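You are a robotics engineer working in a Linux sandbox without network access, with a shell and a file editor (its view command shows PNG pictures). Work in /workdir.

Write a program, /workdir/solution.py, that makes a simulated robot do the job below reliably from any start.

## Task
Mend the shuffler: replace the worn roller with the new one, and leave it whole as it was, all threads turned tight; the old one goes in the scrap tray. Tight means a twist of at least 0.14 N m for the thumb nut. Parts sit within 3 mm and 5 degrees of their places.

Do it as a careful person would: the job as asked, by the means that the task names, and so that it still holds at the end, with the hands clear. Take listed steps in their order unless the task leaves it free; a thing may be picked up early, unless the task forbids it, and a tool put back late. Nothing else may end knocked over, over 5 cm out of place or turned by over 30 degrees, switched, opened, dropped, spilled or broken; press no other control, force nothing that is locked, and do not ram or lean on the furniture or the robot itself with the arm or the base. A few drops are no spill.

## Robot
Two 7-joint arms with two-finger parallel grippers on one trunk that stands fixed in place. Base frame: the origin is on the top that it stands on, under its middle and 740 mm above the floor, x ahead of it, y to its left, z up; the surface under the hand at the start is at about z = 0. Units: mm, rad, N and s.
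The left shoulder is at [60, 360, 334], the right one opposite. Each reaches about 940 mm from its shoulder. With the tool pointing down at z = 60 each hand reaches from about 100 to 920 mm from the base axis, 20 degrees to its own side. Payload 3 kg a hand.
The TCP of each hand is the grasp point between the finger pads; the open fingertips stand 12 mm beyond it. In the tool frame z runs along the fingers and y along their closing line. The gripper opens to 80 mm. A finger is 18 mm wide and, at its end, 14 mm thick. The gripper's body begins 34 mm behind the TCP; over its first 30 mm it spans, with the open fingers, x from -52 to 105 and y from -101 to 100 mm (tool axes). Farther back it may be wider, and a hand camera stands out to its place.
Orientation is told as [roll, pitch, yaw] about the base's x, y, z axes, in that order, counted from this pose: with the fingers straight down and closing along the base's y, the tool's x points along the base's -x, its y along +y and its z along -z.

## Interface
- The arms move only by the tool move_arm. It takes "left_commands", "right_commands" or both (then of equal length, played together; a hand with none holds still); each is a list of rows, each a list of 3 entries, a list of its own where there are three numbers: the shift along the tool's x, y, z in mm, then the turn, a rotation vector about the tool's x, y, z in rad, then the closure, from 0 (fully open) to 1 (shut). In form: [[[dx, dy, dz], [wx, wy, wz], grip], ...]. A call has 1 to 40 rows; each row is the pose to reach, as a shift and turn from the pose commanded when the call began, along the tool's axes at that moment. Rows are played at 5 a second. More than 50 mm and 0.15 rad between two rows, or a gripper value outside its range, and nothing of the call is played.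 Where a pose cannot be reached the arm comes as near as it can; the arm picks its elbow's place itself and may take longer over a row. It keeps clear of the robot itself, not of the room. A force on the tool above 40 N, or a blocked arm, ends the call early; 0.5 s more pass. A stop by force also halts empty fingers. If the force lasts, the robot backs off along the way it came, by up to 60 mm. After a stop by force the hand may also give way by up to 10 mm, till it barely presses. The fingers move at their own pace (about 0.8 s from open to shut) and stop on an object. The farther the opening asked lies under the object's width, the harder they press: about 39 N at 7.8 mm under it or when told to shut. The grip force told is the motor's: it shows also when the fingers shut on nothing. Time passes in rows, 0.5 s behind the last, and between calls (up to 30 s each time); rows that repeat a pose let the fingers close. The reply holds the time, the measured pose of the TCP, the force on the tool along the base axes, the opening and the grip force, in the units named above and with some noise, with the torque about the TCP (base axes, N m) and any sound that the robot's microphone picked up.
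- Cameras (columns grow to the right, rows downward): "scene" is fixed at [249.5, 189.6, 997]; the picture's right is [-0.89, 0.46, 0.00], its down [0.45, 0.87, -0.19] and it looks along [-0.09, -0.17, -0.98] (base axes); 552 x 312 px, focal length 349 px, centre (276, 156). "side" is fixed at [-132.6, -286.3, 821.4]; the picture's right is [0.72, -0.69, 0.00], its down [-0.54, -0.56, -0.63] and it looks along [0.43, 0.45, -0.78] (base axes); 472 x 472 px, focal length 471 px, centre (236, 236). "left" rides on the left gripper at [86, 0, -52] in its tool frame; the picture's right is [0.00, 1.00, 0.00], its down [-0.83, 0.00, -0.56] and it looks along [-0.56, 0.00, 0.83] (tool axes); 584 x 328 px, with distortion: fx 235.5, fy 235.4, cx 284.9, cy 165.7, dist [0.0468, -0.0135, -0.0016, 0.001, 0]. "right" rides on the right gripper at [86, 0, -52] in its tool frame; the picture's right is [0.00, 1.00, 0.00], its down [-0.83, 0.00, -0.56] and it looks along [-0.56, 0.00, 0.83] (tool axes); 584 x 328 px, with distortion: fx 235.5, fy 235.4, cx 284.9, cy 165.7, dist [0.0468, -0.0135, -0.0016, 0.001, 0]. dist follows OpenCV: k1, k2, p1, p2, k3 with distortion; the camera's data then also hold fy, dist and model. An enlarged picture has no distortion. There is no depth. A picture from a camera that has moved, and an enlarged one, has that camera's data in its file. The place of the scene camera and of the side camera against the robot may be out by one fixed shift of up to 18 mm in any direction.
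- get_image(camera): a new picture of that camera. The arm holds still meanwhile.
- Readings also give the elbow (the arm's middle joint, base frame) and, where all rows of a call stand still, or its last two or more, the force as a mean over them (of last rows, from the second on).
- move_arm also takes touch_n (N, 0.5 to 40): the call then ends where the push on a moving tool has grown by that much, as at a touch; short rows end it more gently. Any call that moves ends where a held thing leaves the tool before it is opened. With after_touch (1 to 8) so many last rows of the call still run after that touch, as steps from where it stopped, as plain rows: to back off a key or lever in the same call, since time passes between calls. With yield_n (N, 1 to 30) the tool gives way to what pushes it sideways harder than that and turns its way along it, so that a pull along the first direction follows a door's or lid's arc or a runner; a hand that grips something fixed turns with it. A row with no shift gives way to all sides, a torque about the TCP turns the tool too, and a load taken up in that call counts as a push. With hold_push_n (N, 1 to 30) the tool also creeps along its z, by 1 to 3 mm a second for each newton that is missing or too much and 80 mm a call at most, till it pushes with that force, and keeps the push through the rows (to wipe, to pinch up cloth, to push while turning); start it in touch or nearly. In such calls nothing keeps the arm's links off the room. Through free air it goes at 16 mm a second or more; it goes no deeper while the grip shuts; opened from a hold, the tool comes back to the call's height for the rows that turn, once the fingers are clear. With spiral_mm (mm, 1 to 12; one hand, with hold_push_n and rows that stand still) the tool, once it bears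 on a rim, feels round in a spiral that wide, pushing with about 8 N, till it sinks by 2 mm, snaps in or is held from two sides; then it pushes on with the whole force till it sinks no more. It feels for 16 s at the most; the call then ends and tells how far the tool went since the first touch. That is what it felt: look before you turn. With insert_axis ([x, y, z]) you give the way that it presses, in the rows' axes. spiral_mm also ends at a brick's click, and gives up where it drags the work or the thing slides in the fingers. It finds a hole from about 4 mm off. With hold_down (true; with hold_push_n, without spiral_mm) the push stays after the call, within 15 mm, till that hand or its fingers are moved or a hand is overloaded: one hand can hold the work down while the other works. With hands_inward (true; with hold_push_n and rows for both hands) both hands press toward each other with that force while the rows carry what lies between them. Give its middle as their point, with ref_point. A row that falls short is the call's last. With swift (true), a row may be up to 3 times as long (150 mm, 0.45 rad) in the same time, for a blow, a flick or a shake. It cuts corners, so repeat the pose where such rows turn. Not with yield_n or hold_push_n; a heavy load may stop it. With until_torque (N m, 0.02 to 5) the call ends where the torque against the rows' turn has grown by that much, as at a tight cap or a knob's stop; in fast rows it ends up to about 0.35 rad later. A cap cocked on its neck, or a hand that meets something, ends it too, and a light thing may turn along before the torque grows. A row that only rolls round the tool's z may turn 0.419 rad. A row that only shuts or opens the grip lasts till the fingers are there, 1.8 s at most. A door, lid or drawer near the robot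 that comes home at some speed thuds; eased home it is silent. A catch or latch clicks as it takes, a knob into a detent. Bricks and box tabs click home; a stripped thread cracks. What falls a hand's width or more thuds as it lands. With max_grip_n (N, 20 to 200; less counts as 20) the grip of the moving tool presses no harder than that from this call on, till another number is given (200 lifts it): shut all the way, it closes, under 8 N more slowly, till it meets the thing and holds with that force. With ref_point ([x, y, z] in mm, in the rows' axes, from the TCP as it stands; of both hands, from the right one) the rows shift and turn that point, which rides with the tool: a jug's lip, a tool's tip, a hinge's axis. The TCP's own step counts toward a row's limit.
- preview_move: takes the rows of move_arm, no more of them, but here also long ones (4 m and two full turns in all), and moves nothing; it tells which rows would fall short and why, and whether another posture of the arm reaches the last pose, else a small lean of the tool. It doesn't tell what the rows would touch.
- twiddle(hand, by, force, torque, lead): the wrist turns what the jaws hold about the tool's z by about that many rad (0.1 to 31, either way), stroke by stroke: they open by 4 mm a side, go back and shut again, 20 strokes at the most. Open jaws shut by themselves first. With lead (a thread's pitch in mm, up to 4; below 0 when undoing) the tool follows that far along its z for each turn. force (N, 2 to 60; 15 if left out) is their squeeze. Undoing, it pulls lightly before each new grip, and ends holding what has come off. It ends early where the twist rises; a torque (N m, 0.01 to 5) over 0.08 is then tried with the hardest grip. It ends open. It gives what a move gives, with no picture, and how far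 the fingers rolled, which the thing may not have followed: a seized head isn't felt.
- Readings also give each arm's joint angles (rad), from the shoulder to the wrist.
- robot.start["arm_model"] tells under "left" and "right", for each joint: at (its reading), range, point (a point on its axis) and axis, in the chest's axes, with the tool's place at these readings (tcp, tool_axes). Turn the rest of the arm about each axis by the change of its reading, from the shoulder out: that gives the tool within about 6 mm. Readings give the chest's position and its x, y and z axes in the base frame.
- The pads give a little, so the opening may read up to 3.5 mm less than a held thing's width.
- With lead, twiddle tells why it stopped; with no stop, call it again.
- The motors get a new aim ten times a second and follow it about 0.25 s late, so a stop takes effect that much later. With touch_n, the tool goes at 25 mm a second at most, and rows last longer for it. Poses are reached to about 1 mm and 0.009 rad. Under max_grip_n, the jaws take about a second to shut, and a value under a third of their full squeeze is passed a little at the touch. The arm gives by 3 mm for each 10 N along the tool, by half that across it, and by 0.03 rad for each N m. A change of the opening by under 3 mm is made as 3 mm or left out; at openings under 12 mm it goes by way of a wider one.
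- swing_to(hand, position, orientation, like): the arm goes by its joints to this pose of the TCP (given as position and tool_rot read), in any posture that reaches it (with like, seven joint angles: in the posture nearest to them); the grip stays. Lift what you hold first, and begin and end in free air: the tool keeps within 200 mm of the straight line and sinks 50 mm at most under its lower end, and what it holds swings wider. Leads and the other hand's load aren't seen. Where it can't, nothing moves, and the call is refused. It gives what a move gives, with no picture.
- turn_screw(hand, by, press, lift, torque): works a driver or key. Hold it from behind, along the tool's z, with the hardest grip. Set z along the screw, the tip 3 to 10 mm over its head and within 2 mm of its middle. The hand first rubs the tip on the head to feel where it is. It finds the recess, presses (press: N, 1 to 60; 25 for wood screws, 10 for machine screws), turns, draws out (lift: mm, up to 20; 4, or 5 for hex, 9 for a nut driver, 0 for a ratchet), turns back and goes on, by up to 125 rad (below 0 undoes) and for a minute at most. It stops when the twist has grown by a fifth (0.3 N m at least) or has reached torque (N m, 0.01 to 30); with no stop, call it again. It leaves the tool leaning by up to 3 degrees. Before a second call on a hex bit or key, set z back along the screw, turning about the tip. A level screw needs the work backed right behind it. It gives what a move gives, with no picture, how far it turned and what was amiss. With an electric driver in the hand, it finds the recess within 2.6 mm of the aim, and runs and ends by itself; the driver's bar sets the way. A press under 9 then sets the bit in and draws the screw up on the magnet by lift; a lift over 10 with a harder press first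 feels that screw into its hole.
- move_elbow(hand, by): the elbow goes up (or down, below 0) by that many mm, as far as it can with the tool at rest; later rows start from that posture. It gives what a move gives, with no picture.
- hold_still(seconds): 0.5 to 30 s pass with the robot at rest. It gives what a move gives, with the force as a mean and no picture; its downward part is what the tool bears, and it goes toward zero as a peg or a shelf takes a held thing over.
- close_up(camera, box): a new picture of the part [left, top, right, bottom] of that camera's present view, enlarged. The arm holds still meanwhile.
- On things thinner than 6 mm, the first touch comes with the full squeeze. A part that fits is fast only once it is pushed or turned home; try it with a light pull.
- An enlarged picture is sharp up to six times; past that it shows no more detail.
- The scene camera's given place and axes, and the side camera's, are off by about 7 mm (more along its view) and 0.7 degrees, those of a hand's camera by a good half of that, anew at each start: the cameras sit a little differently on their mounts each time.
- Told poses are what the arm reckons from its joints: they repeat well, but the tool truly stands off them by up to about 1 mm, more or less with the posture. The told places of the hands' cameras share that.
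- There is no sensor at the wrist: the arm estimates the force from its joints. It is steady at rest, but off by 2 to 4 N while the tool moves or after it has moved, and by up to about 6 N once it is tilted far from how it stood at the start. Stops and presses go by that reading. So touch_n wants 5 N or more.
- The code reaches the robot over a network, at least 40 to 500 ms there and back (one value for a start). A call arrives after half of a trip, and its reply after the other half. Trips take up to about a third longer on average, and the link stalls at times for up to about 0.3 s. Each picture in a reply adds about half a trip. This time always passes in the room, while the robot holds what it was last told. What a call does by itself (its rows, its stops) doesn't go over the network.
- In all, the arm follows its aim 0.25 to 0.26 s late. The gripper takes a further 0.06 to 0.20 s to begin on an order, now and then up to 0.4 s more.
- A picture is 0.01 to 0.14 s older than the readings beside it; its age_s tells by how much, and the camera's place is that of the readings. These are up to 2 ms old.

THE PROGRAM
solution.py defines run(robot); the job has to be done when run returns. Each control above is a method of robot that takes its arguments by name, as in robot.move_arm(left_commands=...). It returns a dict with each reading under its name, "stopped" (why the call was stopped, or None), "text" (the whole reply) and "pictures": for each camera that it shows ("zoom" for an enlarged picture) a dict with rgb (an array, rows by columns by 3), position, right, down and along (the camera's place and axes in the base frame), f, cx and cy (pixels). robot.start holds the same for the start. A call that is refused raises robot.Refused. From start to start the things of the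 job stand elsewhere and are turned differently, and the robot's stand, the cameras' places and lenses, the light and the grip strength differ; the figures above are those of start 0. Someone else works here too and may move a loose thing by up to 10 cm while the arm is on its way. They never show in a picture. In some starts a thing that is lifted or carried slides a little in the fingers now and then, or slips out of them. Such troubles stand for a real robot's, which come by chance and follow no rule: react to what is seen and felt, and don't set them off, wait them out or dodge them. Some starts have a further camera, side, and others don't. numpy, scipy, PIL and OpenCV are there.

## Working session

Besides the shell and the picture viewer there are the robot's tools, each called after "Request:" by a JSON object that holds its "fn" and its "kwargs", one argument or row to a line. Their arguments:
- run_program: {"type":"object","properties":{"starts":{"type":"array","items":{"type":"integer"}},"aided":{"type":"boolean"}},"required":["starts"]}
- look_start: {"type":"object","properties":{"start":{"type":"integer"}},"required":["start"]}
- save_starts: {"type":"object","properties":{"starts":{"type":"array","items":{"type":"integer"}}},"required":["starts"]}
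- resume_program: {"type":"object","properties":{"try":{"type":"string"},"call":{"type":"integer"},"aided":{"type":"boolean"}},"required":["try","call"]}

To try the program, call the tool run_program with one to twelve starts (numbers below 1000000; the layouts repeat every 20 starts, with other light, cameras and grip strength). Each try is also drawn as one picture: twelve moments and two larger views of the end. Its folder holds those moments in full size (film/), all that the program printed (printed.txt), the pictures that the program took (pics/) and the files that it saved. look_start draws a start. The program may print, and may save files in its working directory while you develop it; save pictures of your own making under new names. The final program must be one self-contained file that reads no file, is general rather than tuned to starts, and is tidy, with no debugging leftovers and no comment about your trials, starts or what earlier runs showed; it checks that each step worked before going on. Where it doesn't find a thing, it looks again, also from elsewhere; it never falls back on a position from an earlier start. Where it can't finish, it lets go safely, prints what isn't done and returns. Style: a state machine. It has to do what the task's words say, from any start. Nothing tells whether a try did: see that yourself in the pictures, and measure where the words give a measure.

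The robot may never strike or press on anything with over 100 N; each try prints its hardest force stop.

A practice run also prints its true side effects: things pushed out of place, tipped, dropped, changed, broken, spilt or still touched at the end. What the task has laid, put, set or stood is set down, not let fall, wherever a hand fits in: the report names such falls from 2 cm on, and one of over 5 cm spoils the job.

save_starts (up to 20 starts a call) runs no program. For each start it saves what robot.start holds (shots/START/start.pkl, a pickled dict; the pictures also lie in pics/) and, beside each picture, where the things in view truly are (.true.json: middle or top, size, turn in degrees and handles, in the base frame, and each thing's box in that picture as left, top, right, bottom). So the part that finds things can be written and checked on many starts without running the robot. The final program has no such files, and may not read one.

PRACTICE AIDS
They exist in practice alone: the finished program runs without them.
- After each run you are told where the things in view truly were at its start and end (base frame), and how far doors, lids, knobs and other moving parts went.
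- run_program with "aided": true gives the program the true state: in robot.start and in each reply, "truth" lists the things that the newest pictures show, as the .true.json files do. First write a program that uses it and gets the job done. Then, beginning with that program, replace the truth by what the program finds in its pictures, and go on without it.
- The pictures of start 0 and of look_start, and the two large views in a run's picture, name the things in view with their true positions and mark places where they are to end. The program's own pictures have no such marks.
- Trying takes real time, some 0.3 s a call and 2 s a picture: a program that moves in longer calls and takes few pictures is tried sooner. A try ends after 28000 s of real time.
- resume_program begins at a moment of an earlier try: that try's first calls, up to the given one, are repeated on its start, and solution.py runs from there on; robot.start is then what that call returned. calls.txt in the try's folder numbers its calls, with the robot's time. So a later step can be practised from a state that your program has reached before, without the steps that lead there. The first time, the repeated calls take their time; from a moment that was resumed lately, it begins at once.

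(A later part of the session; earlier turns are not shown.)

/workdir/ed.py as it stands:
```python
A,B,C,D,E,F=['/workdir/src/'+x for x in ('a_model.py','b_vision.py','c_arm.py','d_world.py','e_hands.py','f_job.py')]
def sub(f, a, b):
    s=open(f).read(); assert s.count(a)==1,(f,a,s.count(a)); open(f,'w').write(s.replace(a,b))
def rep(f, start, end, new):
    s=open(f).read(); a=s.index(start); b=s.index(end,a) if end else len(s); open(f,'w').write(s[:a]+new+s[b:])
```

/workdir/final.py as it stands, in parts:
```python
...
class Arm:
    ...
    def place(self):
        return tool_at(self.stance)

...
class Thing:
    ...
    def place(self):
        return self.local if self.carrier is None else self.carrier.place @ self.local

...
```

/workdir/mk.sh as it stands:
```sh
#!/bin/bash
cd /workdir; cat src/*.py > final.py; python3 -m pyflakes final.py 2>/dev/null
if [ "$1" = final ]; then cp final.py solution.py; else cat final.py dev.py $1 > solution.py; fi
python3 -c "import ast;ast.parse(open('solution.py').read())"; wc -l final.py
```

```bash
cd /workdir && cat src/d_world.py
```

```text
# ---------------------------------------------------------------- what is known of the things

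class Thing:
    """A part. Its pose is told in the frame of its carrier: another thing, the arm, or the table (None).
    The key is the colour by which it is found. Its levels are the heights at which it can stand, and its
    level is None while it lies in some other way. A round part has an axis. Its seat is its pose on the
    shuffler, and mounted there it may look different. One that was dropped is to be taken up again, even where
    it fell into its place."""

    def __init__(self, name, solids, key=None, levels=(0.0,), axis=None, carrier=None, local=None, mounted=None):
        self.name, self.key, self.axis = name, key, axis
        self.levels, self.level = levels, levels[0]
        self.carrier, self.local, self.seat = carrier, local, local
        self.bare, self.mounted = solids, mounted or solids
        self.dropped, self.room = False, 0
        step = max(3.0, np.ptp(edge_points(solids, 10), axis=0).max() / 30)
        top, colours = top_view(solids, step)
        self.cloud = np.vstack([edge_points(solids, step), top[colours != "table"]])

    @property
    def solids(self):
        return self.mounted if isinstance(self.carrier, Thing) else self.bare

    @property
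    def known(self):
        return self.local is not None and getattr(self.carrier, "known", True)

    @property
    def place(self):
        return self.local if self.carrier is None else self.carrier.place @ self.local

    def put(self, place, carrier=None):
        self.carrier = carrier
        self.local = place if carrier is None else inverse(carrier.place) @ place

    def lie(self, place):
        """Note that it lies loose. Near a pose in which it can stand, it is taken to stand."""
        if self.axis is not None:
            place = levelled(place, self.axis)
        level = min(self.levels, key=lambda z: abs(z - place[2, 3]))
        self.level = level if abs(level - place[2, 3]) < 2.5 and place[2, 2] > np.cos(0.15) else None
        self.put(place if self.level is None else upright(*place[:2, 3], level, yaw_of(place)))

    def steady(self, spread):
        """The spread without the turn about its axis, which no picture shows."""
        return spread if self.axis is None else spread * np.r_[1, 1, 1, 1.001 - self.axis]


# ---------------------------------------------------------------- moving clear of the things

HUB = np.array([340.0, 20.0])
CEILING = 450.0


class Mover:
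    """The right arm among the things that it knows of."""

    def __init__(self, robot):
        self.robot, self.arm = robot, Arm(robot, "right")
        self.things, self.portable = [], []
        self.lost, self.held_width = None, 0.0
        self.aimed, self.botched = self.arm.stance, []
        outline = edge_points(STAND, 12)
        foot = outline[(outline[:, 2] == 0) & (outline[:, 1] > 200)]
        border = np.array([(FAR_X, y, 0) for y in range(RIGHT_Y, 600, 20)] + [(x, RIGHT_Y, 0) for x in range(0, FAR_X, 20)])
        self.fixtures = np.vstack([outline] + [foot + z * Z for z in range(12, 400, 12)]
                                  + [border + z * Z for z in range(0, 760, 20)])

    @property
    def held(self):
        return next((thing for thing in self.things if thing.carrier is self.arm), None)

    @property
    def berth(self):
        """The room to leave round the things: more with a load, and most while a lost part may lie on any."""
        return 36 if self.lost else 18 if self.held else 11

    def family(self, thing):
        return [thing] + [other for other in self.things if other.carrier is thing]

    def detach(self, thing):
        """What was told in the thing's frame stays where it is."""
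        for other in self.family(thing)[1:]:
            other.put(other.place)

    def around(self, without=()):
        return [thing for thing in self.things if thing.known and thing not in without and thing is not self.held]

    def parts(self, without=()):
        return [(thing.solids, thing.place) for thing in self.around(without)]

    def solids(self, without=()):
        return [solid for solids, T in self.parts(without) for solid in placed(solids, T)]

    def clouds(self, without=()):
        return np.vstack([np.zeros((0, 3))] + [apply(thing.place, thing.cloud) for thing in self.around(without)])

    def obstacles(self, without=()):
        return np.vstack([self.fixtures, self.clouds(without)])

    def clearance(self, obstacles, margin, width=None):
        """A test of stances: the fingers keep this margin from the obstacles and the table, the hand 2 mm more.
        The load counts with the fingers, unless these are to be taken at another width."""
        tips = fingers(self.arm.width if width is None else width)
        if self.held and width is None:
            tips += placed(self.held.solids, self.held.local)
        groups = [(solids, edge_points(solids, 12), need) for solids, need in ((tips, margin), (HAND, margin + 2))]

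        def clear(stance):
            tool = tool_at(stance)
            if any((points @ tool[2, :3]).min() + tool[2, 3] < need for _, points, need in groups):
                return False
            near = apply(inverse(tool), obstacles[length(obstacles - stance[:3]) < 300])
            for solids, points, need in groups:
                inside = np.all((near > points.min(axis=0) - need) & (near < points.max(axis=0) + need), axis=1)
                if gap(solids, near[inside]) < need:
                    return False
            return True
        return clear

    def skim(self, corners, clear):
        """The way through the corners, lifted over what stands in it; None where that is too high."""
        way = np.array(corners[:1] + between(corners, 20, 0.15))
        for stance in way:
            while not clear(stance):
                stance[2] += 15
                if stance[2] > CEILING:
                    return None
        way[:, 2] = maximum_filter1d(way[:, 2], 3)
        return way

    def route(self, goal, onward=()):
        """A clear way to the goal from which the arm also reaches the onward stances; only its last leg is narrow.
        A load is carried low. Where the straight way fails, the hand does its turning nearer to the middle of the
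        table, and at last it first steps away from the left arm."""
        here, clouds = self.arm.stance, self.clouds()
        roomy, narrow = (self.clearance(clouds, margin) for margin in (self.berth, 2))
        off_fixtures = self.clearance(self.fixtures, 0)
        height = (min if self.held else max)(here[2], goal[2])
        for rise, swerve, sidestep in ((0, 0, 0), (0, 110, 0), (60, 170, 0), (150, 230, 0), (0, 110, 35)):
            start = here + np.r_[sidestep * unit(here[:2] - LEFT_BASE), 0, 0, 0, 0]
            up, over = raised(start, height + rise - start[2]), raised(goal, height + rise - goal[2])
            for stance in (up, over):
                stance[:2] += unit(HUB - stance[:2]) * min(swerve, length(HUB - stance[:2]))
            way = self.skim([start, up, over, goal] if swerve else [up, over], roomy)
            if way is None or not all(off_fixtures(stance) and self.arm.span(stance) > FOLDED for stance in way[1:]):
                continue
            way[0, 2], way[-1, 2] = max(way[0, 2], start[2]), max(way[-1, 2], goal[2])
            bends = np.r_[True, length(np.diff(way, 2, axis=0)) > 1e-6, True]
            aside = between([here, start], 8, 1) if sidestep else []
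            descent = between([way[-1], goal], 10, 1)
            path = [*aside, *way[bends], [way[-1], *itertools.takewhile(roomy, descent)][-1], goal]
            if all(map(narrow, aside + descent)) and self.arm.reaches(path + list(onward)):
                return path
        return None

    def go(self, stances, **options):
        stopped = self.arm.move(stances, **options)
        self.check_load()
        if stopped:
            raise Retry(f"the arm stopped on its way: {stopped}")

    def feel(self, goal, force=5.0, step=3.0):
        """Go slowly toward the goal until something is in the way; a stop that doesn't repeat is passed.
        Tells how far the goal is off."""
        for _ in range(4):
            before = self.arm.stance
            stopped = self.arm.move([goal], step=step, rest=0, touch_n=force)
            self.check_load()
            after = self.arm.stance
            if not stopped or length((after - before)[:3]) < 1 or length((after - goal)[:3]) < 5:
                break
        return length((after - goal)[:3])

    def visit(self, options):
        """Go to the first of the options that can be reached; one that has gone wrong before comes last. Each is
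        a list of stances, of which only the first is gone to, and a tag that the caller gets back."""
        def untried():
            for option in itertools.islice(options, 40):
                if any(length((option[0][-1] - other) * (1, 1, 1, 60, 60, 60)) < 7 for other in self.botched):
                    tried.append(option)
                else:
                    yield option

        tried = []
        self.arm.straighten()
        self.check_load()
        for stances, tag in itertools.chain(untried(), tried):
            path = self.route(stances[0], stances[1:])
            if path:
                self.aimed = stances[-1]
                self.go(path[:-1])
                if path[-2][2] > path[-1][2] + 1 and self.feel(path[-1], force=8.0, step=5.0) > 5:
                    raise Retry("something is in the way")
                return tag
        raise NoWay("there is no clear way there")

    def check_load(self):
        thing = self.held
        if thing and (self.arm.width < self.held_width - 4 or "left the tool" in (self.arm.reply["stopped"] or "")):
            thing.dropped = True
            self.lose(thing)
            raise Retry(f"the {thing.name} slipped out of the fingers")

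    def lose(self, thing):
        """Note that the thing has to be sought; till then it is taken to lie right under its last place."""
        self.detach(thing)
        place = thing.place
        floor = heights(self.parts([thing]), place[None, :3, 3])[0]
        thing.lie(upright(*place[:2, 3], floor + thing.levels[-1], yaw_of(place)))
        self.lost = thing


# ---------------------------------------------------------------- looking

CAMERA_TILT = 0.598
LOOKOUTS = np.array([(335, -60, 400, 0, 0.4, 1.3), (335, 180, 400, 0, 0.4, 1.3), (300, 280, 310, 0, 0, 1.7),
                     (240, 60, 380, 0, 0.2, 2.4), (500, 0, 400, 0, 0.2, 0.6), (440, -280, 400, 0, 0.4, 0.2)])
# How high the middle of a fallen part is over what it lies on, and turns that it may have taken.
MIDDLE = 11.0
TUMBLES = [tilt * np.array([np.cos(heading), np.sin(heading), 0])
           for tilt, count in ((0, 1), (0.45, 4), (1.45, 12), (np.pi, 1), (2.2, 6))
           for heading in np.arange(count) * 2 * np.pi / count]


class Looker(Mover):
    """The arm with its camera: finds and measures the things."""

    def __init__(self, robot):
        super().__init__(robot)
        self.gains, self.mount = np.ones(3), np.eye(4)
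        self.lens = Picture(robot.start["pictures"]["right"], self.gains)
        self.told_camera = inverse(self.arm.place) @ self.lens.told

    def camera_at(self, tool):
        """The hand camera's geometry with the tool at this pose."""
        self.lens.camera = tool @ self.told_camera @ self.mount
        return self.lens

    def hand_parts(self, tool):
        """The fingers and their load with the tool at this pose."""
        return [(fingers(self.arm.width), tool)] + ([(self.held.solids, tool @ self.held.local)] if self.held else [])

    def model(self, thing):
        """The thing's solids together with those of what it carries."""
        return thing.solids + [solid for other in self.family(thing)[1:] for solid in placed(other.solids, other.local)]

    def focus(self, thing):
        """Points on the thing that a picture of it should show."""
        cloud = thing.cloud[np.abs(thing.cloud[:, 0]) < 67]
        cloud = cloud[cloud[:, 2] > cloud[:, 2].max() - 40]
        return apply(thing.place, cloud[::len(cloud) // 60 + 1])

    def snap(self, points=None, margin=12.0):
        """A picture of the hand camera, enlarged on these points if any are given."""
        self.arm.settle()
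        self.check_load()
        lens = self.camera_at(self.arm.place)
        low, high = np.zeros(2), lens.size
        if points is not None:
            pixels, depth = lens.project(points)
            border = margin * lens.f / max(depth.min(), 50)
            low = np.clip(pixels.min(axis=0) - border, 0, lens.size - 60)
            high = np.clip(pixels.max(axis=0) + border, low + 60, lens.size)
        reply = self.robot.close_up(camera="right", box=[int(v) for v in (*low, *high)])
        return Picture(reply["pictures"]["zoom"], self.gains, self.mount, self.hand_parts(self.arm.place))

    def lookouts(self, stances=LOOKOUTS):
        """Wide pictures from those of the stances that can be reached."""
        for stance in stances:
            path = self.route(stance)
            if path:
                self.go(path)
                yield self.snap()

    def fixed_views(self):
        """Pictures of the cameras that stand in the room."""
        for name, raw in self.robot.start["pictures"].items():
            if name not in ("left", "right"):
                raw = self.robot.close_up(camera=name, box=[0, 0, *raw["rgb"].shape[1::-1]])["pictures"]["zoom"]
                yield Picture(raw, white_balance(Picture(raw, 1.0)))

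    def viewpoints(self, thing, taken, slant):
        """Stances from which the camera sees the thing, best first: near the present yaw, far from the yaws
        taken, and looking at this slant from the vertical."""
        points, options = self.focus(thing), []
        clears = self.clearance(self.clouds(), self.berth), self.clearance(self.fixtures, 10)
        distance, yaw = 135 + 0.5 * np.ptp(points, axis=0)[:2].max(), self.arm.stance[5]
        for turn, pitch, ahead, aside, further in itertools.product(
                np.arange(-8, 8) * np.pi / 8, (0, 0.35, -0.25, 0.65), (0.3, 0.05), (0, 0.5, -0.5), (1, 1.4, 1.9)):
            crowding = sum(max(0, 1.5 - abs(wrap(yaw + turn - other))) for other in taken)
            cost = (0.4 * abs(turn) + 2 * crowding + 0.5 * abs(pitch) + abs(aside) + 2 * further
                    + 2 * abs(CAMERA_TILT - ahead - pitch - slant))
            options.append((cost, yaw + turn, pitch, ahead, aside, further))
        for _, turn, pitch, ahead, aside, further in sorted(options):
            tool = tool_at(np.array([0, 0, 0, 0, pitch, turn]))
            sight = unit(np.array([-np.sin(CAMERA_TILT - ahead), aside, np.cos(CAMERA_TILT - ahead)]))
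            tool[:3, 3] = points.mean(axis=0) - apply(tool, self.told_camera[:3, 3] + further * distance * sight)
            stance = self.arm.stance_for(tool)
            if stance is None or not all(clear(stance) for clear in clears):
                continue
            if self.in_sight(thing, tool) > 0.75:
                yield [stance], None

    def in_sight(self, thing, tool):
        """How much of the thing the camera sees with the tool at this pose; nothing unless all is in the picture."""
        lens, points = self.camera_at(tool), self.focus(thing)
        screens = self.parts(self.family(thing)) + self.hand_parts(tool) + [(STAND, np.eye(4))]
        framed = np.mean(lens.shows(lens.project(points)[0], 8)) > 0.95
        return framed * np.mean(cast(screens, lens.eye, points - lens.eye)[0] > 0.9)

    def view(self, thing, taken, margin=12.0, slant=0.3):
        """A picture of the thing from a side that is not yet among those taken."""
        self.visit(self.viewpoints(thing, taken, slant))
        taken.append(self.arm.stance[5])
        return self.snap(self.focus(thing), margin)

    def fit_thing(self, thing, pictures, guess, spread, reaches, mount=None):
        others = self.parts(self.family(thing))
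        return fit(pictures, self.model(thing), guess, thing.steady(spread), others, reaches, mount)

    def spot(self, thing, pictures):
        """Search pictures, each by itself, for a thing on the table. Tells whether it was found."""
        solids, others = self.model(thing), self.parts(self.family(thing))
        key = "red" if any(solid.colour == "red" for solid in solids) else thing.key
        found, score = best(search([picture], solids, key, others, thing.level or thing.levels[-1])
                            for picture in pictures)
        if score > 0.45:
            thing.lie(found)
        return score > 0.45

    def find(self, thing):
        """Look all over the table for the thing, until a picture shows it."""
        for picture in itertools.chain(self.lookouts(), self.fixed_views()):
            if self.spot(thing, [picture]):
                return
        raise Retry(f"the {thing.name} is not to be seen")

    def likeliest(self, thing, pictures, duds):
        """Of all points just over the table or over what stands on it, the one at which the pictures best agree
        on the thing's colour, and how well from 0 to 1. Look-alikes, duds and hidden points have no say."""
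        parts, radius = self.parts([thing]), 0.25 * np.ptp(thing.cloud, axis=0)[:2].min()
        places = np.array([(x, y, 0.0) for x in range(40, 760, 4) for y in range(-580, 580, 4)])
        places[:, 2] = heights(parts, places) + MIDDLE
        for dud in duds:
            places = places[length(places - dud) > 20]
        alike = [(grown(other.solids, 4), other.place) for other in self.around([thing]) if other.key in (thing.key, "cream")]
        votes, voters = np.zeros((2, len(places)))
        for picture in pictures:
            rays = places - picture.eye
            sees = (picture.shows(picture.project(places)[0]) & np.isinf(cast(alike, picture.eye, rays)[0])
                    & (cast(parts + picture.screens, picture.eye, rays)[0] > 1))
            votes += sees * (picture.patch(thing.key, places, radius) - picture.patch(thing.key, places, 9 * radius))
            voters += sees
        scores = votes / np.maximum(voters, min(len(pictures), 1.6))
        if scores.max(initial=0) <= 0:
            return None, 0.0
        near = length(places - places[scores.argmax()]) < 3 * radius
        return np.average(places[near], 0, np.maximum(scores[near] - 0.5 * scores.max(), 0)), scores.max()

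    def locate(self, thing):
        """Find a small part that has fallen or been moved, however it lies and whatever it lies on."""
        self.lost, duds = thing, []
        for _ in range(8):
            presumed, pictures, taken = apply(thing.place, thing.cloud.mean(axis=0)), [], []
            with contextlib.suppress(NoWay):
                while len(pictures) < 3:
                    pictures.append(self.view(thing, taken, 80, 0.45))
            middle, votes = self.likeliest(thing, pictures, duds)
            near = votes > 0.25 and length(middle - presumed) < 22 + 0.3 * np.ptp(thing.cloud)
            place, share = self.tumbled(thing, pictures, middle) if near else (None, 0.0)
            if share > 0.4:
                self.lost = None
                return thing.lie(place)
            if near or votes < 0.45:
                duds.append(middle if near else presumed)
                wider = itertools.chain(self.lookouts(), self.fixed_views())
                middle, votes = best((self.likeliest(thing, [picture], duds) for picture in wider), enough=0.6)
            if votes < 0.3:
                break
            thing.put(upright(*middle[:2], middle[2] - MIDDLE + thing.levels[-1]))
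        raise Retry(f"the {thing.name} is not to be seen")

    def tumbled(self, thing, pictures, middle):
        """The pose near this point that best fits the pictures, and how well; the fits start from the thing
        turned over in many ways. One that floats, is sunk or strays counts less."""
        def trial(guess):
            found, share, _ = self.fit_thing(thing, pictures, guess, 4 * LOOSE, (10, 7, 5, 3, 2, 1, 1))
            points = apply(found, thing.cloud)
            support = abs(min(points[:, 2].min(), gap(beneath, points))) - np.ptp(thing.levels)
            return found, share - max(support - 4.5, length(points.mean(axis=0) - middle) - 0.7 * size, 0) / 10

        centre, size = thing.cloud.mean(axis=0), length(thing.cloud).max()
        parts, beneath = self.parts([thing]), self.solids([thing])
        rough, score = pose(middle - centre), 0.0
        if thing.axis is not Z:
            found, score = search(pictures, thing.solids, thing.key, parts, middle[2] - MIDDLE + thing.levels[-1])
            rough = found if score and length(apply(found, centre) - middle) < size else rough
        winner = trial(thing.place)
        for _ in range(2):
            guesses = (rough @ pose(centre, turn) @ pose(-centre) for turn in TUMBLES)
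            winner = best(itertools.chain([winner], map(trial, guesses)), enough=0.8)
            rough = shifted(rough, apply(winner[0], centre) - apply(rough, centre))
        return winner

    def confirm(self, thing, picture, earlier=()):
        """Whether the picture shows the thing about where it was. The pose of one that stands is refined."""
        def refit(pictures, guess, reaches):
            return self.fit_thing(thing, pictures, upright(*guess[:2, 3], thing.level, yaw_of(guess)), FLAT, reaches)[:2]

        if thing.level is None:
            return self.fit_thing(thing, [picture], thing.place, LOOSE / 10, WIDENING[0])[1] > 0.3
        found, share = best((refit([picture], thing.place, reaches) for reaches in WIDENING), enough=0.85)
        points = self.focus(thing)
        moved = length(apply(found @ inverse(thing.place), points) - points).max()
        if share < 0.45 or moved > (4 if earlier else 20):
            return False
        if earlier:
            found = refit([*earlier, picture], found, WIDENING[0])[0]
        thing.put(upright(*found[:3, 3], yaw_of(found)))
        return True

    def measure(self, thing, views=2):
        """Measure a loose thing from several sides; seek it where it has moved. Gives the pictures."""
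        for attempt in range(4):
            pictures, taken = [], []
            while len(pictures) < views:
                picture = self.view(thing, taken)
                if not self.confirm(thing, picture, pictures):
                    break
                pictures.append(picture)
            else:
                return pictures
            if attempt < 2 and thing.level is not None and self.spot(thing, [self.snap()]):
                continue
            if thing in self.portable:
                self.lose(thing)
                raise Retry(f"the {thing.name} does not lie as it did")
            self.find(thing)
        raise Retry(f"the {thing.name} could not be measured")

    def glance(self, thing):
        """Bring the thing's pose up to date, from where the hand is if that will do."""
        if not self.confirm(thing, self.snap()):
            self.measure(thing, 1)
```

```bash
cd /workdir && cat src/f_job.py
```

```text
# ---------------------------------------------------------------- the job

def from_above(x, y, z, yaw, pitch=0.0, back=0.0):
    """The tool at a point of a part, drawn back along its own axis."""
    return tool_at(np.array([x, y, z, 0, pitch, yaw])) @ pose(-back * Z)


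def both_ways(angles):
    return [sign * angle for angle in angles for sign in ((1, -1) if angle else (1,))]


def easiest_first(rated):
    return [grip for _, grip in sorted(rated, key=lambda entry: entry[0])]


def roller_grips():
    """Holds on a roller, each with its awkwardness. Where room is short the hand leans and pitches, keeps to
    one end, uses only its fingertips, takes the axle by its ends, or comes askew and squares the roller as it shuts."""
    for pitch, lean, skew, along, shallow, yaw in itertools.product(
            (0, 0.2, -0.2, -0.35, 0.45, 0.6, 0.72), both_ways((0, 0.12, 0.22, 0.31)), both_ways((0, 0.18, 0.33)),
            both_ways((0, 8, 15)), (False, True), QUARTERS):
        tool = from_above(0, along, 0, yaw, pitch, 10.5 if shallow else 5 if max(abs(pitch), abs(lean)) < 0.3 else 7)
        opening = 42 if skew else 34 if abs(lean) > 0.3 else 38
        yield (np.abs([pitch, lean, skew, along]) @ (2, 1, 5, 0.03) + 5 * (shallow or abs(along) > 8),
               Grip(tool, opening, 21, pose(turn=skew * Z) @ pose(turn=lean * Y)))
    for lean, yaw in itertools.product(both_ways((0, 0.1, 0.2, 0.3, 0.55)), (0, np.pi)):
        yield 1.1 + abs(lean), Grip(from_above(0, 0, 0, yaw, 0, 5), OPENING, 2 * AXLE_HALF, pose(turn=lean * Y))


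def fallen_nut_grips(place):
    """Holds on a nut however it lies, each with its awkwardness. The best let it be set down most nearly upright.
    Where room is short the fingers take it by its ends or its shank, or come askew and square it as they shut."""
    for yaw, pitch, lean in itertools.product(
            np.arctan2(place[1, 2], place[0, 2]) + np.arange(24) * np.pi / 12,
            (-0.45, -0.38, -0.3, -0.15, 0, 0.2, 0.4, 0.6, 0.7, 0.77, 0.85), both_ways((0, 0.2, 0.4))):
        tool = tool_at(np.array([0, 0, 0, lean, pitch, yaw])) @ pose(-2 * Z)
        closing = place[:3, :3].T @ tool[:3, 1]
        by_ends = abs(closing[2]) > 0.7
        middle = pose((NUT_HEIGHT / 2 if by_ends else NUT_HEAD) * Z)
        skew = np.arctan2(closing[2], length(closing[:2])) - by_ends * np.sign(closing[2]) * np.pi / 2
        turn = middle @ pose(turn=skew * unit(np.cross(closing, Z))) @ inverse(middle)
        squared = inverse(place @ turn)
        tilt = 3 + abs(pitch) if by_ends else abs(wrap(level_pitch(inverse(squared @ tool)) - 0.2))
        cost = tilt + 2 * abs(skew) + 20 * max(abs(skew) - 0.3, 0) + abs(lean)
        for rise in range(0, 24 if place[2, 2] < -0.9 else 12, 2):
            hold = squared @ shifted(tool, (place @ middle)[:3, 3] + rise * Z)
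            for opening in (42,) if by_ends or abs(skew) > 0.3 else (38, 30) if abs(skew) < 0.15 else (38,):
                yield cost + 0.02 * rise + (rise > 10) + (opening < 38), Grip(hold, opening, 19, turn, play=7)


QUARTERS = (np.pi / 2, -np.pi / 2)
ROLLER_GRIPS = easiest_first(roller_grips())
FEEDER_GRIPS = [Grip(from_above(WALL_X, 0, WALL_TOP - 10, yaw, pitch, 2), 36, 12)
                for pitch in (0, 0.25, -0.25, 0.5, 0.7) for yaw in QUARTERS]
NUT_GRIPS = [Grip(from_above(0, 0, NUT_HEIGHT, yaw), 38, 21) for yaw in TWELFTHS]

FEEDER_SEAT = pose(SEAT_Z * Z)
NUT_SEATS = [pose((0, side * STUD_Y, SEAT_Z + PLATE)) for side in SIDES]
SLOTS = [pose((side * SLOT_X, 0, SLOT_Z)) for side in SIDES]
IN_SEAT = np.array([3, 3, 5, 0.03, 0.03, 0.03])
THREAD_LENGTH, LEAD_IN, PITCH = 6.5, 5.0, 1.0
# A nut has to reach the first twist (N m), and then gets a short pull toward the second.
TIGHT, SNUG = 0.22, 0.28
PARKING = [(420, 560, 0.5), (250, 720, 1.1), (60, 770, 1.57), (-140, 710, 2.1)]
ATTEMPTS = 16


class State(enum.Enum):
    """The steps, each with what it has to get done. RECOVER breaks in after any trouble with the parts."""
    PARK = "moving the left arm out of the way"
    SURVEY = "finding the things"
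    CALIBRATE = "measuring the shuffler"
    UNSCREW = "taking off the thumb nuts"
    OPEN = "taking off the card feeder"
    SCRAP = "putting the worn roller in the scrap tray"
    FIT_ROLLER = "fitting the new roller"
    CLOSE = "putting the card feeder back"
    SCREW = "screwing the thumb nuts tight"
    INSPECT = "checking the work"
    RECOVER = "seeing how things stand"
    DONE = "nothing"


class Job(Handler):

    def __init__(self, robot):
        super().__init__(robot)
        studs = [solid for side in SIDES for solid in placed(STUD, pose((0, side * STUD_Y, STUD_TOP)))]
        self.shuffler = Thing("shuffler", SHUFFLER + studs, "green")
        self.feeder = Thing("card feeder", FEEDER, "red", carrier=self.shuffler, local=FEEDER_SEAT)
        self.nuts = [Thing("thumb nut", NUT, "brass", axis=Z, carrier=self.shuffler, local=seat, mounted=SEATED_NUT)
                     for seat in NUT_SEATS]
        self.worn = Thing("worn roller", WORN_ROLLER, "drab", (TRAY_FLOOR + ROLLER_RADIUS, ROLLER_RADIUS), Y,
                          self.shuffler, SLOTS[1], ANY_ROLLER)
        self.sound = Thing("sound roller", ANY_ROLLER, "orange", carrier=self.shuffler, local=SLOTS[0])
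        self.new = Thing("new roller", ROLLER, "orange", (REST_Z, ROLLER_RADIUS), Y)
        self.rest = Thing("roller rest", REST, carrier=self.new, local=pose(-REST_Z * Z))
        self.tray = Thing("scrap tray", TRAY, "blue")
        self.leaflet = Thing("leaflet", LEAFLET, "cream")
        self.portable = [self.feeder, *self.nuts, self.worn, self.new]
        self.things = [self.shuffler, *self.portable, self.sound, self.rest, self.tray, self.leaflet]
        self.overview, self.tight = [], []

    def run(self):
        state, troubled, failures = State.PARK, False, collections.Counter()
        while state is not State.DONE:
            step = State.RECOVER if troubled else state
            try:
                state, troubled = getattr(self, step.name.lower())() or state, False
            except Exception as trouble:  # A refused call or a failed computation is tried again, like a Retry.
                print(f"While {step.value}: {trouble}.")
                troubled = state not in (State.PARK, State.SURVEY, State.CALIBRATE)
                self.botched.append(self.aimed)
                failures[step] += 1
                if failures[step] >= ATTEMPTS:
                    return self.give_up(state)
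        self.leave()
        print("The shuffler is mended.")

    def give_up(self, state):
        """Say what is left, and set down what is held: on a free spot, or else on whatever is under it."""
        steps = list(State)
        print("Not done:", "; ".join(step.value for step in steps[steps.index(state):-2]) + ".")
        with contextlib.suppress(Retry, self.robot.Refused):
            if self.held:
                self.lay_aside()
        with contextlib.suppress(Retry, self.robot.Refused):
            if self.held:
                self.feel(raised(self.arm.stance, -self.arm.stance[2]))
                self.held.lie(self.held.place)
                self.release()
        self.leave()

    def leave(self):
        """Take the hand up and away from the things."""
        with contextlib.suppress(Retry, self.robot.Refused):
            self.visit(([stance], None) for stance in LOOKOUTS)

    # ------------------------------------------------------------ the states; each gives the next, or None to stay

    def park(self):
        left = Arm(self.robot, "left")
        above = left.stance
        above[2] = 400
        stopped = left.move([above] + [np.array([x, y, 400, 0, 0, yaw]) for x, y, yaw in PARKING])
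        if stopped:
            raise Retry(stopped)
        x, y, _, *turn = self.arm.stance
        self.go([np.r_[x, y, 400, turn], np.r_[min(x, FAR_X - 150), y, 400, turn]])
        return State.SURVEY

    def survey(self):
        self.visit(([stance], None) for stance in LOOKOUTS)
        self.gains = self.gains * white_balance(self.snap())
        self.overview = [self.snap(), *self.lookouts(LOOKOUTS[1:2])]
        self.place_leaflet()
        pictures = [*self.overview, *self.lookouts(LOOKOUTS[2:3])]
        for thing in (self.shuffler, self.tray, self.new):
            if not self.spot(thing, pictures):
                self.find(thing)
        return State.CALIBRATE

    def calibrate(self):
        """Measure the shuffler from all round, and with it how the camera sits on the hand."""
        shuffler, pictures, taken = self.shuffler, [], []
        for _ in range(4):
            pictures.append(self.view(shuffler, taken))
            found, share, _ = self.fit_thing(shuffler, pictures[-1:], shuffler.place, FLAT * (1, 1, 10, 1, 1, 1),
                                             (14, 9, 6, 4, 2, 1))
            if share < 0.45:
                self.find(shuffler)
                raise Retry("the shuffler is not where it was")
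            shuffler.put(upright(*found[:2, 3], 0, yaw_of(found)))
        found, share, mount = self.fit_thing(shuffler, pictures, shuffler.place, FLAT, (12, 8, 5, 3, 2, 1, 1), self.mount)
        if share < 0.55:
            raise Retry("the views of the shuffler do not agree")
        self.mount = mount
        shuffler.put(found)
        self.place_leaflet()
        return State.UNSCREW

    def unscrew(self):
        nut = self.held or min(self.nuts, key=lambda nut: (self.stands_aside(nut), nut.carrier is self.shuffler))
        if self.stands_aside(nut):
            return State.OPEN
        if nut.carrier is self.shuffler:
            self.turn_off(nut)
        elif not self.held:
            self.take(nut, self.nut_grips(nut))
        self.set_up(nut)

    def open(self):
        if self.stands_aside(self.feeder):
            return State.SCRAP
        if not self.held:
            self.take(self.feeder, self.feeder_grips())
        self.lay_aside()

    def scrap(self):
        if self.new.seat is None:
            self.tell_rollers()
        pictures = self.measure(self.tray)
        if self.scrapped() and not self.worn.dropped:
            return State.FIT_ROLLER
        if not self.held:
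            self.take(self.worn, ROLLER_GRIPS)
        spots = [(0, 0), (18, 0), (-18, 0), (0, 7), (0, -7)]
        self.lay(self.layings(spots, TRAY_FLOOR, self.tray.place), self.tray, pictures)

    def fit_roller(self):
        if self.new.carrier is self.shuffler and not self.new.dropped:
            self.check_seated(self.new)
            return State.CLOSE
        pictures = self.measure(self.shuffler)
        if not self.held:
            self.take(self.new, ROLLER_GRIPS)
        seats = [self.new.seat, self.new.seat @ pose(turn=np.pi * Z)]
        self.seat(self.shuffler, pictures, self.least_turned(seats), 9.5)
        self.in_seat(self.new)
        self.release()

    def close(self):
        if self.feeder.carrier is self.shuffler and not self.feeder.dropped:
            self.check_seated(self.feeder)
            return State.SCREW
        pictures = self.measure(self.shuffler)
        if not self.held:
            self.take(self.feeder, self.feeder_grips())
        self.seat(self.shuffler, pictures, [FEEDER_SEAT], STUD_TOP - SEAT_Z)
        self.in_seat(self.feeder)
        self.release()

    def screw(self):
        loose = [nut for nut in self.nuts if nut not in self.tight]
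        if not loose:
            return State.INSPECT
        nut = self.held or max(loose, key=lambda nut: nut.carrier is self.shuffler)
        if nut.carrier is self.shuffler:
            self.reach_round(nut, self.nut_grips(nut))
        else:
            self.start_on_stud(nut)
        tight = self.tighten(nut)
        height = self.sighted(nut)[2, 3] - nut.seat[2, 3]
        self.in_seat(nut, height)
        if not tight:
            raise Retry("a thumb nut is not tight yet")
        if height > 1.5:
            self.turn_off(nut)
            raise Retry("a thumb nut jammed before it was home")
        self.in_seat(nut)
        self.tight.append(nut)

    def inspect(self):
        self.measure(self.tray)
        self.measure(self.worn, 1)
        return State.DONE if self.scrapped() else State.SCRAP

    def recover(self):
        """Get the hand clear, see where the shuffler stands now, and seek what was lost."""
        self.arm.move([raised(self.arm.stance, np.clip(130 - self.arm.stance[2], 0, 30))], step=5.0, touch_n=15)
        self.check_load()
        if not self.held:
            self.arm.open_to(40)
        with contextlib.suppress(NoWay):
            self.glance(self.shuffler)
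        if self.lost:
            self.measure(self.shuffler)
            self.seek(self.lost)

    # ------------------------------------------------------------ parts of the steps

    def place_leaflet(self):
        """The leaflet has only to be kept clear of, so the overview of the table is enough for it."""
        for picture in self.overview:
            picture.camera = picture.told @ self.mount
        found, score = search(self.overview, LEAFLET, "cream", yaws=np.radians(np.arange(-150, -29, 15)))
        if score > 0.3:
            self.leaflet.put(fit(self.overview, LEAFLET, found, 3 * FLAT, (), (30, 20, 12, 8))[0])

    def seek(self, thing):
        """Find a lost part, and see whether it has fallen into its seat or back onto its rest."""
        seat = self.shuffler.place @ thing.seat
        if length((seat - thing.place)[:2, 3]) < 10:
            thing.put(upright(*seat[:3, 3] + THREAD_LENGTH * Z * (thing in self.nuts), yaw_of(seat)))
        self.locate(thing)
        found = inverse(self.shuffler.place @ thing.seat) @ thing.place
        aside, height = length(found[:2, 3]), found[2, 3]
        if thing in self.nuts:
            if aside < 3 and -3 < height < THREAD_LENGTH + LEAD_IN and found[2, 2] > 0.9:
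                self.in_seat(thing, height)
        elif aside < 3 and abs(height) < 2.5 and np.abs(np.diag(found)).min() > 0.995:
            self.in_seat(thing)
        elif thing is self.new and thing.level == REST_Z:
            self.rest.carrier, self.rest.local = thing, pose(-REST_Z * Z)

    def stands_aside(self, thing):
        return thing.carrier is None and thing.level is not None

    def scrapped(self):
        """Whether the worn roller lies within the tray."""
        x, y, z = (inverse(self.tray.place) @ self.worn.place)[:3, 3]
        return self.worn.carrier is None and abs(x) < 54 and abs(y) < 39 and z < TRAY_FLOOR + ROLLER_RADIUS + 4

    def handiest(self, thing, grips):
        """The grips in the order of how little the wrist has to turn for them."""
        yaw = self.arm.bearing(thing.place[:3, 3]) + np.mean(YAW_RANGE)
        return sorted(grips, key=lambda grip: abs(wrap(yaw_of(grip.on(thing.place) @ TOOL_DOWN) - yaw)))

    def least_turned(self, seats):
        """The seats in the order of how little the held thing has to be turned for them."""
        return sorted(seats, key=lambda seat: -np.trace((inverse(self.held.place) @ self.shuffler.place @ seat)[:3, :3]))

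    def nut_grips(self, nut):
        return self.handiest(nut, NUT_GRIPS) + ([] if nut.carrier else easiest_first(fallen_nut_grips(nut.place)))

    def feeder_grips(self):
        """Those grips come first with which the hand fits at the feeder's seat too."""
        clear = self.clearance(self.obstacles([self.feeder]), 1, FEEDER_GRIPS[0].opening)
        seat = self.shuffler.place @ FEEDER_SEAT
        return sorted(FEEDER_GRIPS, key=lambda grip: self.approach(grip.on(seat), clear) is None)

    def set_up(self, nut):
        """Stand a nut on the table. Where the hold won't let it stand, it is laid on its side for a better one."""
        def stands(place):
            return place[2, 2] > STEADY

        def handy(place):
            heading = np.arctan2(place[1, 2], place[0, 2])
            head = apply(upright(*place[:2, 3], 0, heading), NUT_HEAD * X)
            return any(all(self.approach(from_above(*head[:2], 29, heading + turn + off, pitch), clear)
                           for off in both_ways((0, 0.2))) for turn, pitch in ((0, 0.8), (np.pi, -0.35)))

        clear = self.clearance(self.obstacles(), 12, NUT_GRIPS[0].opening)
        places = list(self.layings(self.free_spots(nut), 0.0))
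        flat = sorted((place for place in places if not stands(place)), key=lambda place: round(3 * abs(place[2, 2])))
        self.lay(itertools.chain(filter(stands, places), filter(handy, flat)))
        if not self.stands_aside(nut):
            raise Retry("a thumb nut does not stand upright yet")

    def in_seat(self, thing, height=0.0):
        """Note that the thing is in its seat; a nut may be so far up its thread."""
        thing.carrier, thing.local = self.shuffler, shifted(thing.seat, np.clip(height, 0, THREAD_LENGTH) * Z)

    def square_round(self, nut, centre):
        """Set the open fingers upright round the nut, at the height of its head."""
        self.arm.open_to(NUT_GRIPS[0].opening - 4)
        self.go([np.r_[centre, nut.place[2, 3] + NUT_HEIGHT, 0, 0, self.arm.stance[5]]], step=5.0)

    def twiddle(self, nut, way, **options):
        """Turn the nut down (way 1) or up (way -1) for one call. Tells why that stopped, or None."""
        stopped = self.arm.call("twiddle", hand="right", by=31 * way, lead=PITCH * way, **options)
        turns = self.arm.reply.get("fingers rolled", 0) / (2 * np.pi)
        self.in_seat(nut, (nut.local - nut.seat)[2, 3] - PITCH * turns)
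        if not stopped:
            self.square_round(nut, self.arm.stance[:2])
        return stopped

    def turn_off(self, nut):
        """Turn a nut off its stud, and hold it."""
        grip = self.reach_round(nut, self.nut_grips(nut))
        for _ in range(12):
            if self.twiddle(nut, -1, force=35) and self.arm.read("gripper_force") > 5:
                self.arm.open_to(0)
                nut.carrier, nut.local, self.held_width = self.arm, inverse(grip.tool), max(self.arm.width, grip.width - 1)
                if self.lift():
                    return self.glance(self.shuffler)
                self.in_seat(nut, THREAD_LENGTH - PITCH)
                self.square_round(nut, self.arm.stance[:2])
        self.withdraw()
        raise Retry("a thumb nut does not come off")

    def start_on_stud(self, nut):
        """Put a nut on the tip of a free stud, and leave the fingers square round it."""
        pictures = self.measure(self.shuffler)
        if not self.held:
            self.take(nut, self.nut_grips(nut))
        if nut.local[2, 2] > -np.cos(0.35):
            self.set_up(nut)
            raise Retry("a thumb nut had to be set upright")
        tip = shifted(nut.seat, THREAD_LENGTH * Z)
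        self.seat(self.shuffler, pictures, self.least_turned([tip @ pose(turn=turn * Z) for turn in TWELFTHS]), LEAD_IN)
        self.in_seat(nut, THREAD_LENGTH)
        square = np.r_[apply(nut.place, NUT_HEIGHT * Z), 0, 0, self.arm.stance[5]]
        if length((self.arm.stance - square) * (1, 1, 0.6, 60, 60, 0)) > 2:
            self.square_round(nut, square[:2])

    def tighten(self, nut):
        """Turn the nut between the fingers down, and let go of it. Tells whether its twist rose far enough."""
        for _ in range(12):
            stopped = self.twiddle(nut, 1, force=20, torque=TIGHT)
            if stopped:
                break
        tight = "torque asked for" in (stopped or "")
        if tight:
            self.arm.call("twiddle", hand="right", by=1.5, lead=PITCH, force=20, torque=SNUG)
        self.arm.open_to(NUT_GRIPS[0].opening)
        self.withdraw()
        return tight

    def tell_rollers(self):
        """Of the two rollers in the shuffler, the sound one is orange."""
        picture, tints = self.measure(self.shuffler, 1)[0], []
        for roller in (self.worn, self.sound):
            crest = apply(roller.place, [(0, y, ROLLER_RADIUS / 2) for y in range(-12, 13, 2)])
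            tints.append(sample(picture.tint("orange"), picture.project(crest)[0][None]).mean())
        if abs(tints[0] - tints[1]) < 0.3:
            raise Retry("the rollers look alike")
        if tints[0] > tints[1]:
            self.worn.local, self.sound.local = self.sound.local, self.worn.local
        self.sound.mounted = ROLLER
        self.new.seat = self.worn.seat = self.worn.local

    def sighted(self, thing):
        """The pose, in the shuffler's frame, in which a part is seen that was just left on it."""
        pictures = self.measure(self.shuffler)
        found, share = best((self.fit_thing(thing, pictures, thing.place, IN_SEAT, reaches)[:2] for reaches in WIDENING),
                            enough=0.8)
        if share < 0.4:
            self.lose(thing)
            raise Retry(f"the {thing.name} is not seen in its place")
        return inverse(self.shuffler.place) @ found

    def check_seated(self, thing):
        found = self.sighted(thing)
        if length(apply(found, thing.cloud) - apply(thing.local, thing.cloud)).max() > 3:
            thing.lie(self.shuffler.place @ found)
            raise Retry(f"the {thing.name} does not sit in its place")


def run(robot):
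    Job(robot).run()
```

```bash
cd /workdir && python3 - <<'EOF'
from ed import *
sub(D, '''One that was dropped is to be taken up again, even where
    it fell into its place."""''', '''One that was dropped is to be taken up again, even where
    it fell into its place. Its room is the extra margin that the fingers keep when they next reach for it."""''')
EOF
./mk.sh final && cmp final.py solution.py && grep -n -i "truth\|debug\|open(\|imwrite\|start [0-9]" solution.py; awk 'length>125' solution.py | wc -l; mkdir -p old/src_044 && cp src/*.py old/src_044/
```

```text
1866 final.py
1627:    def open(self):
1
```

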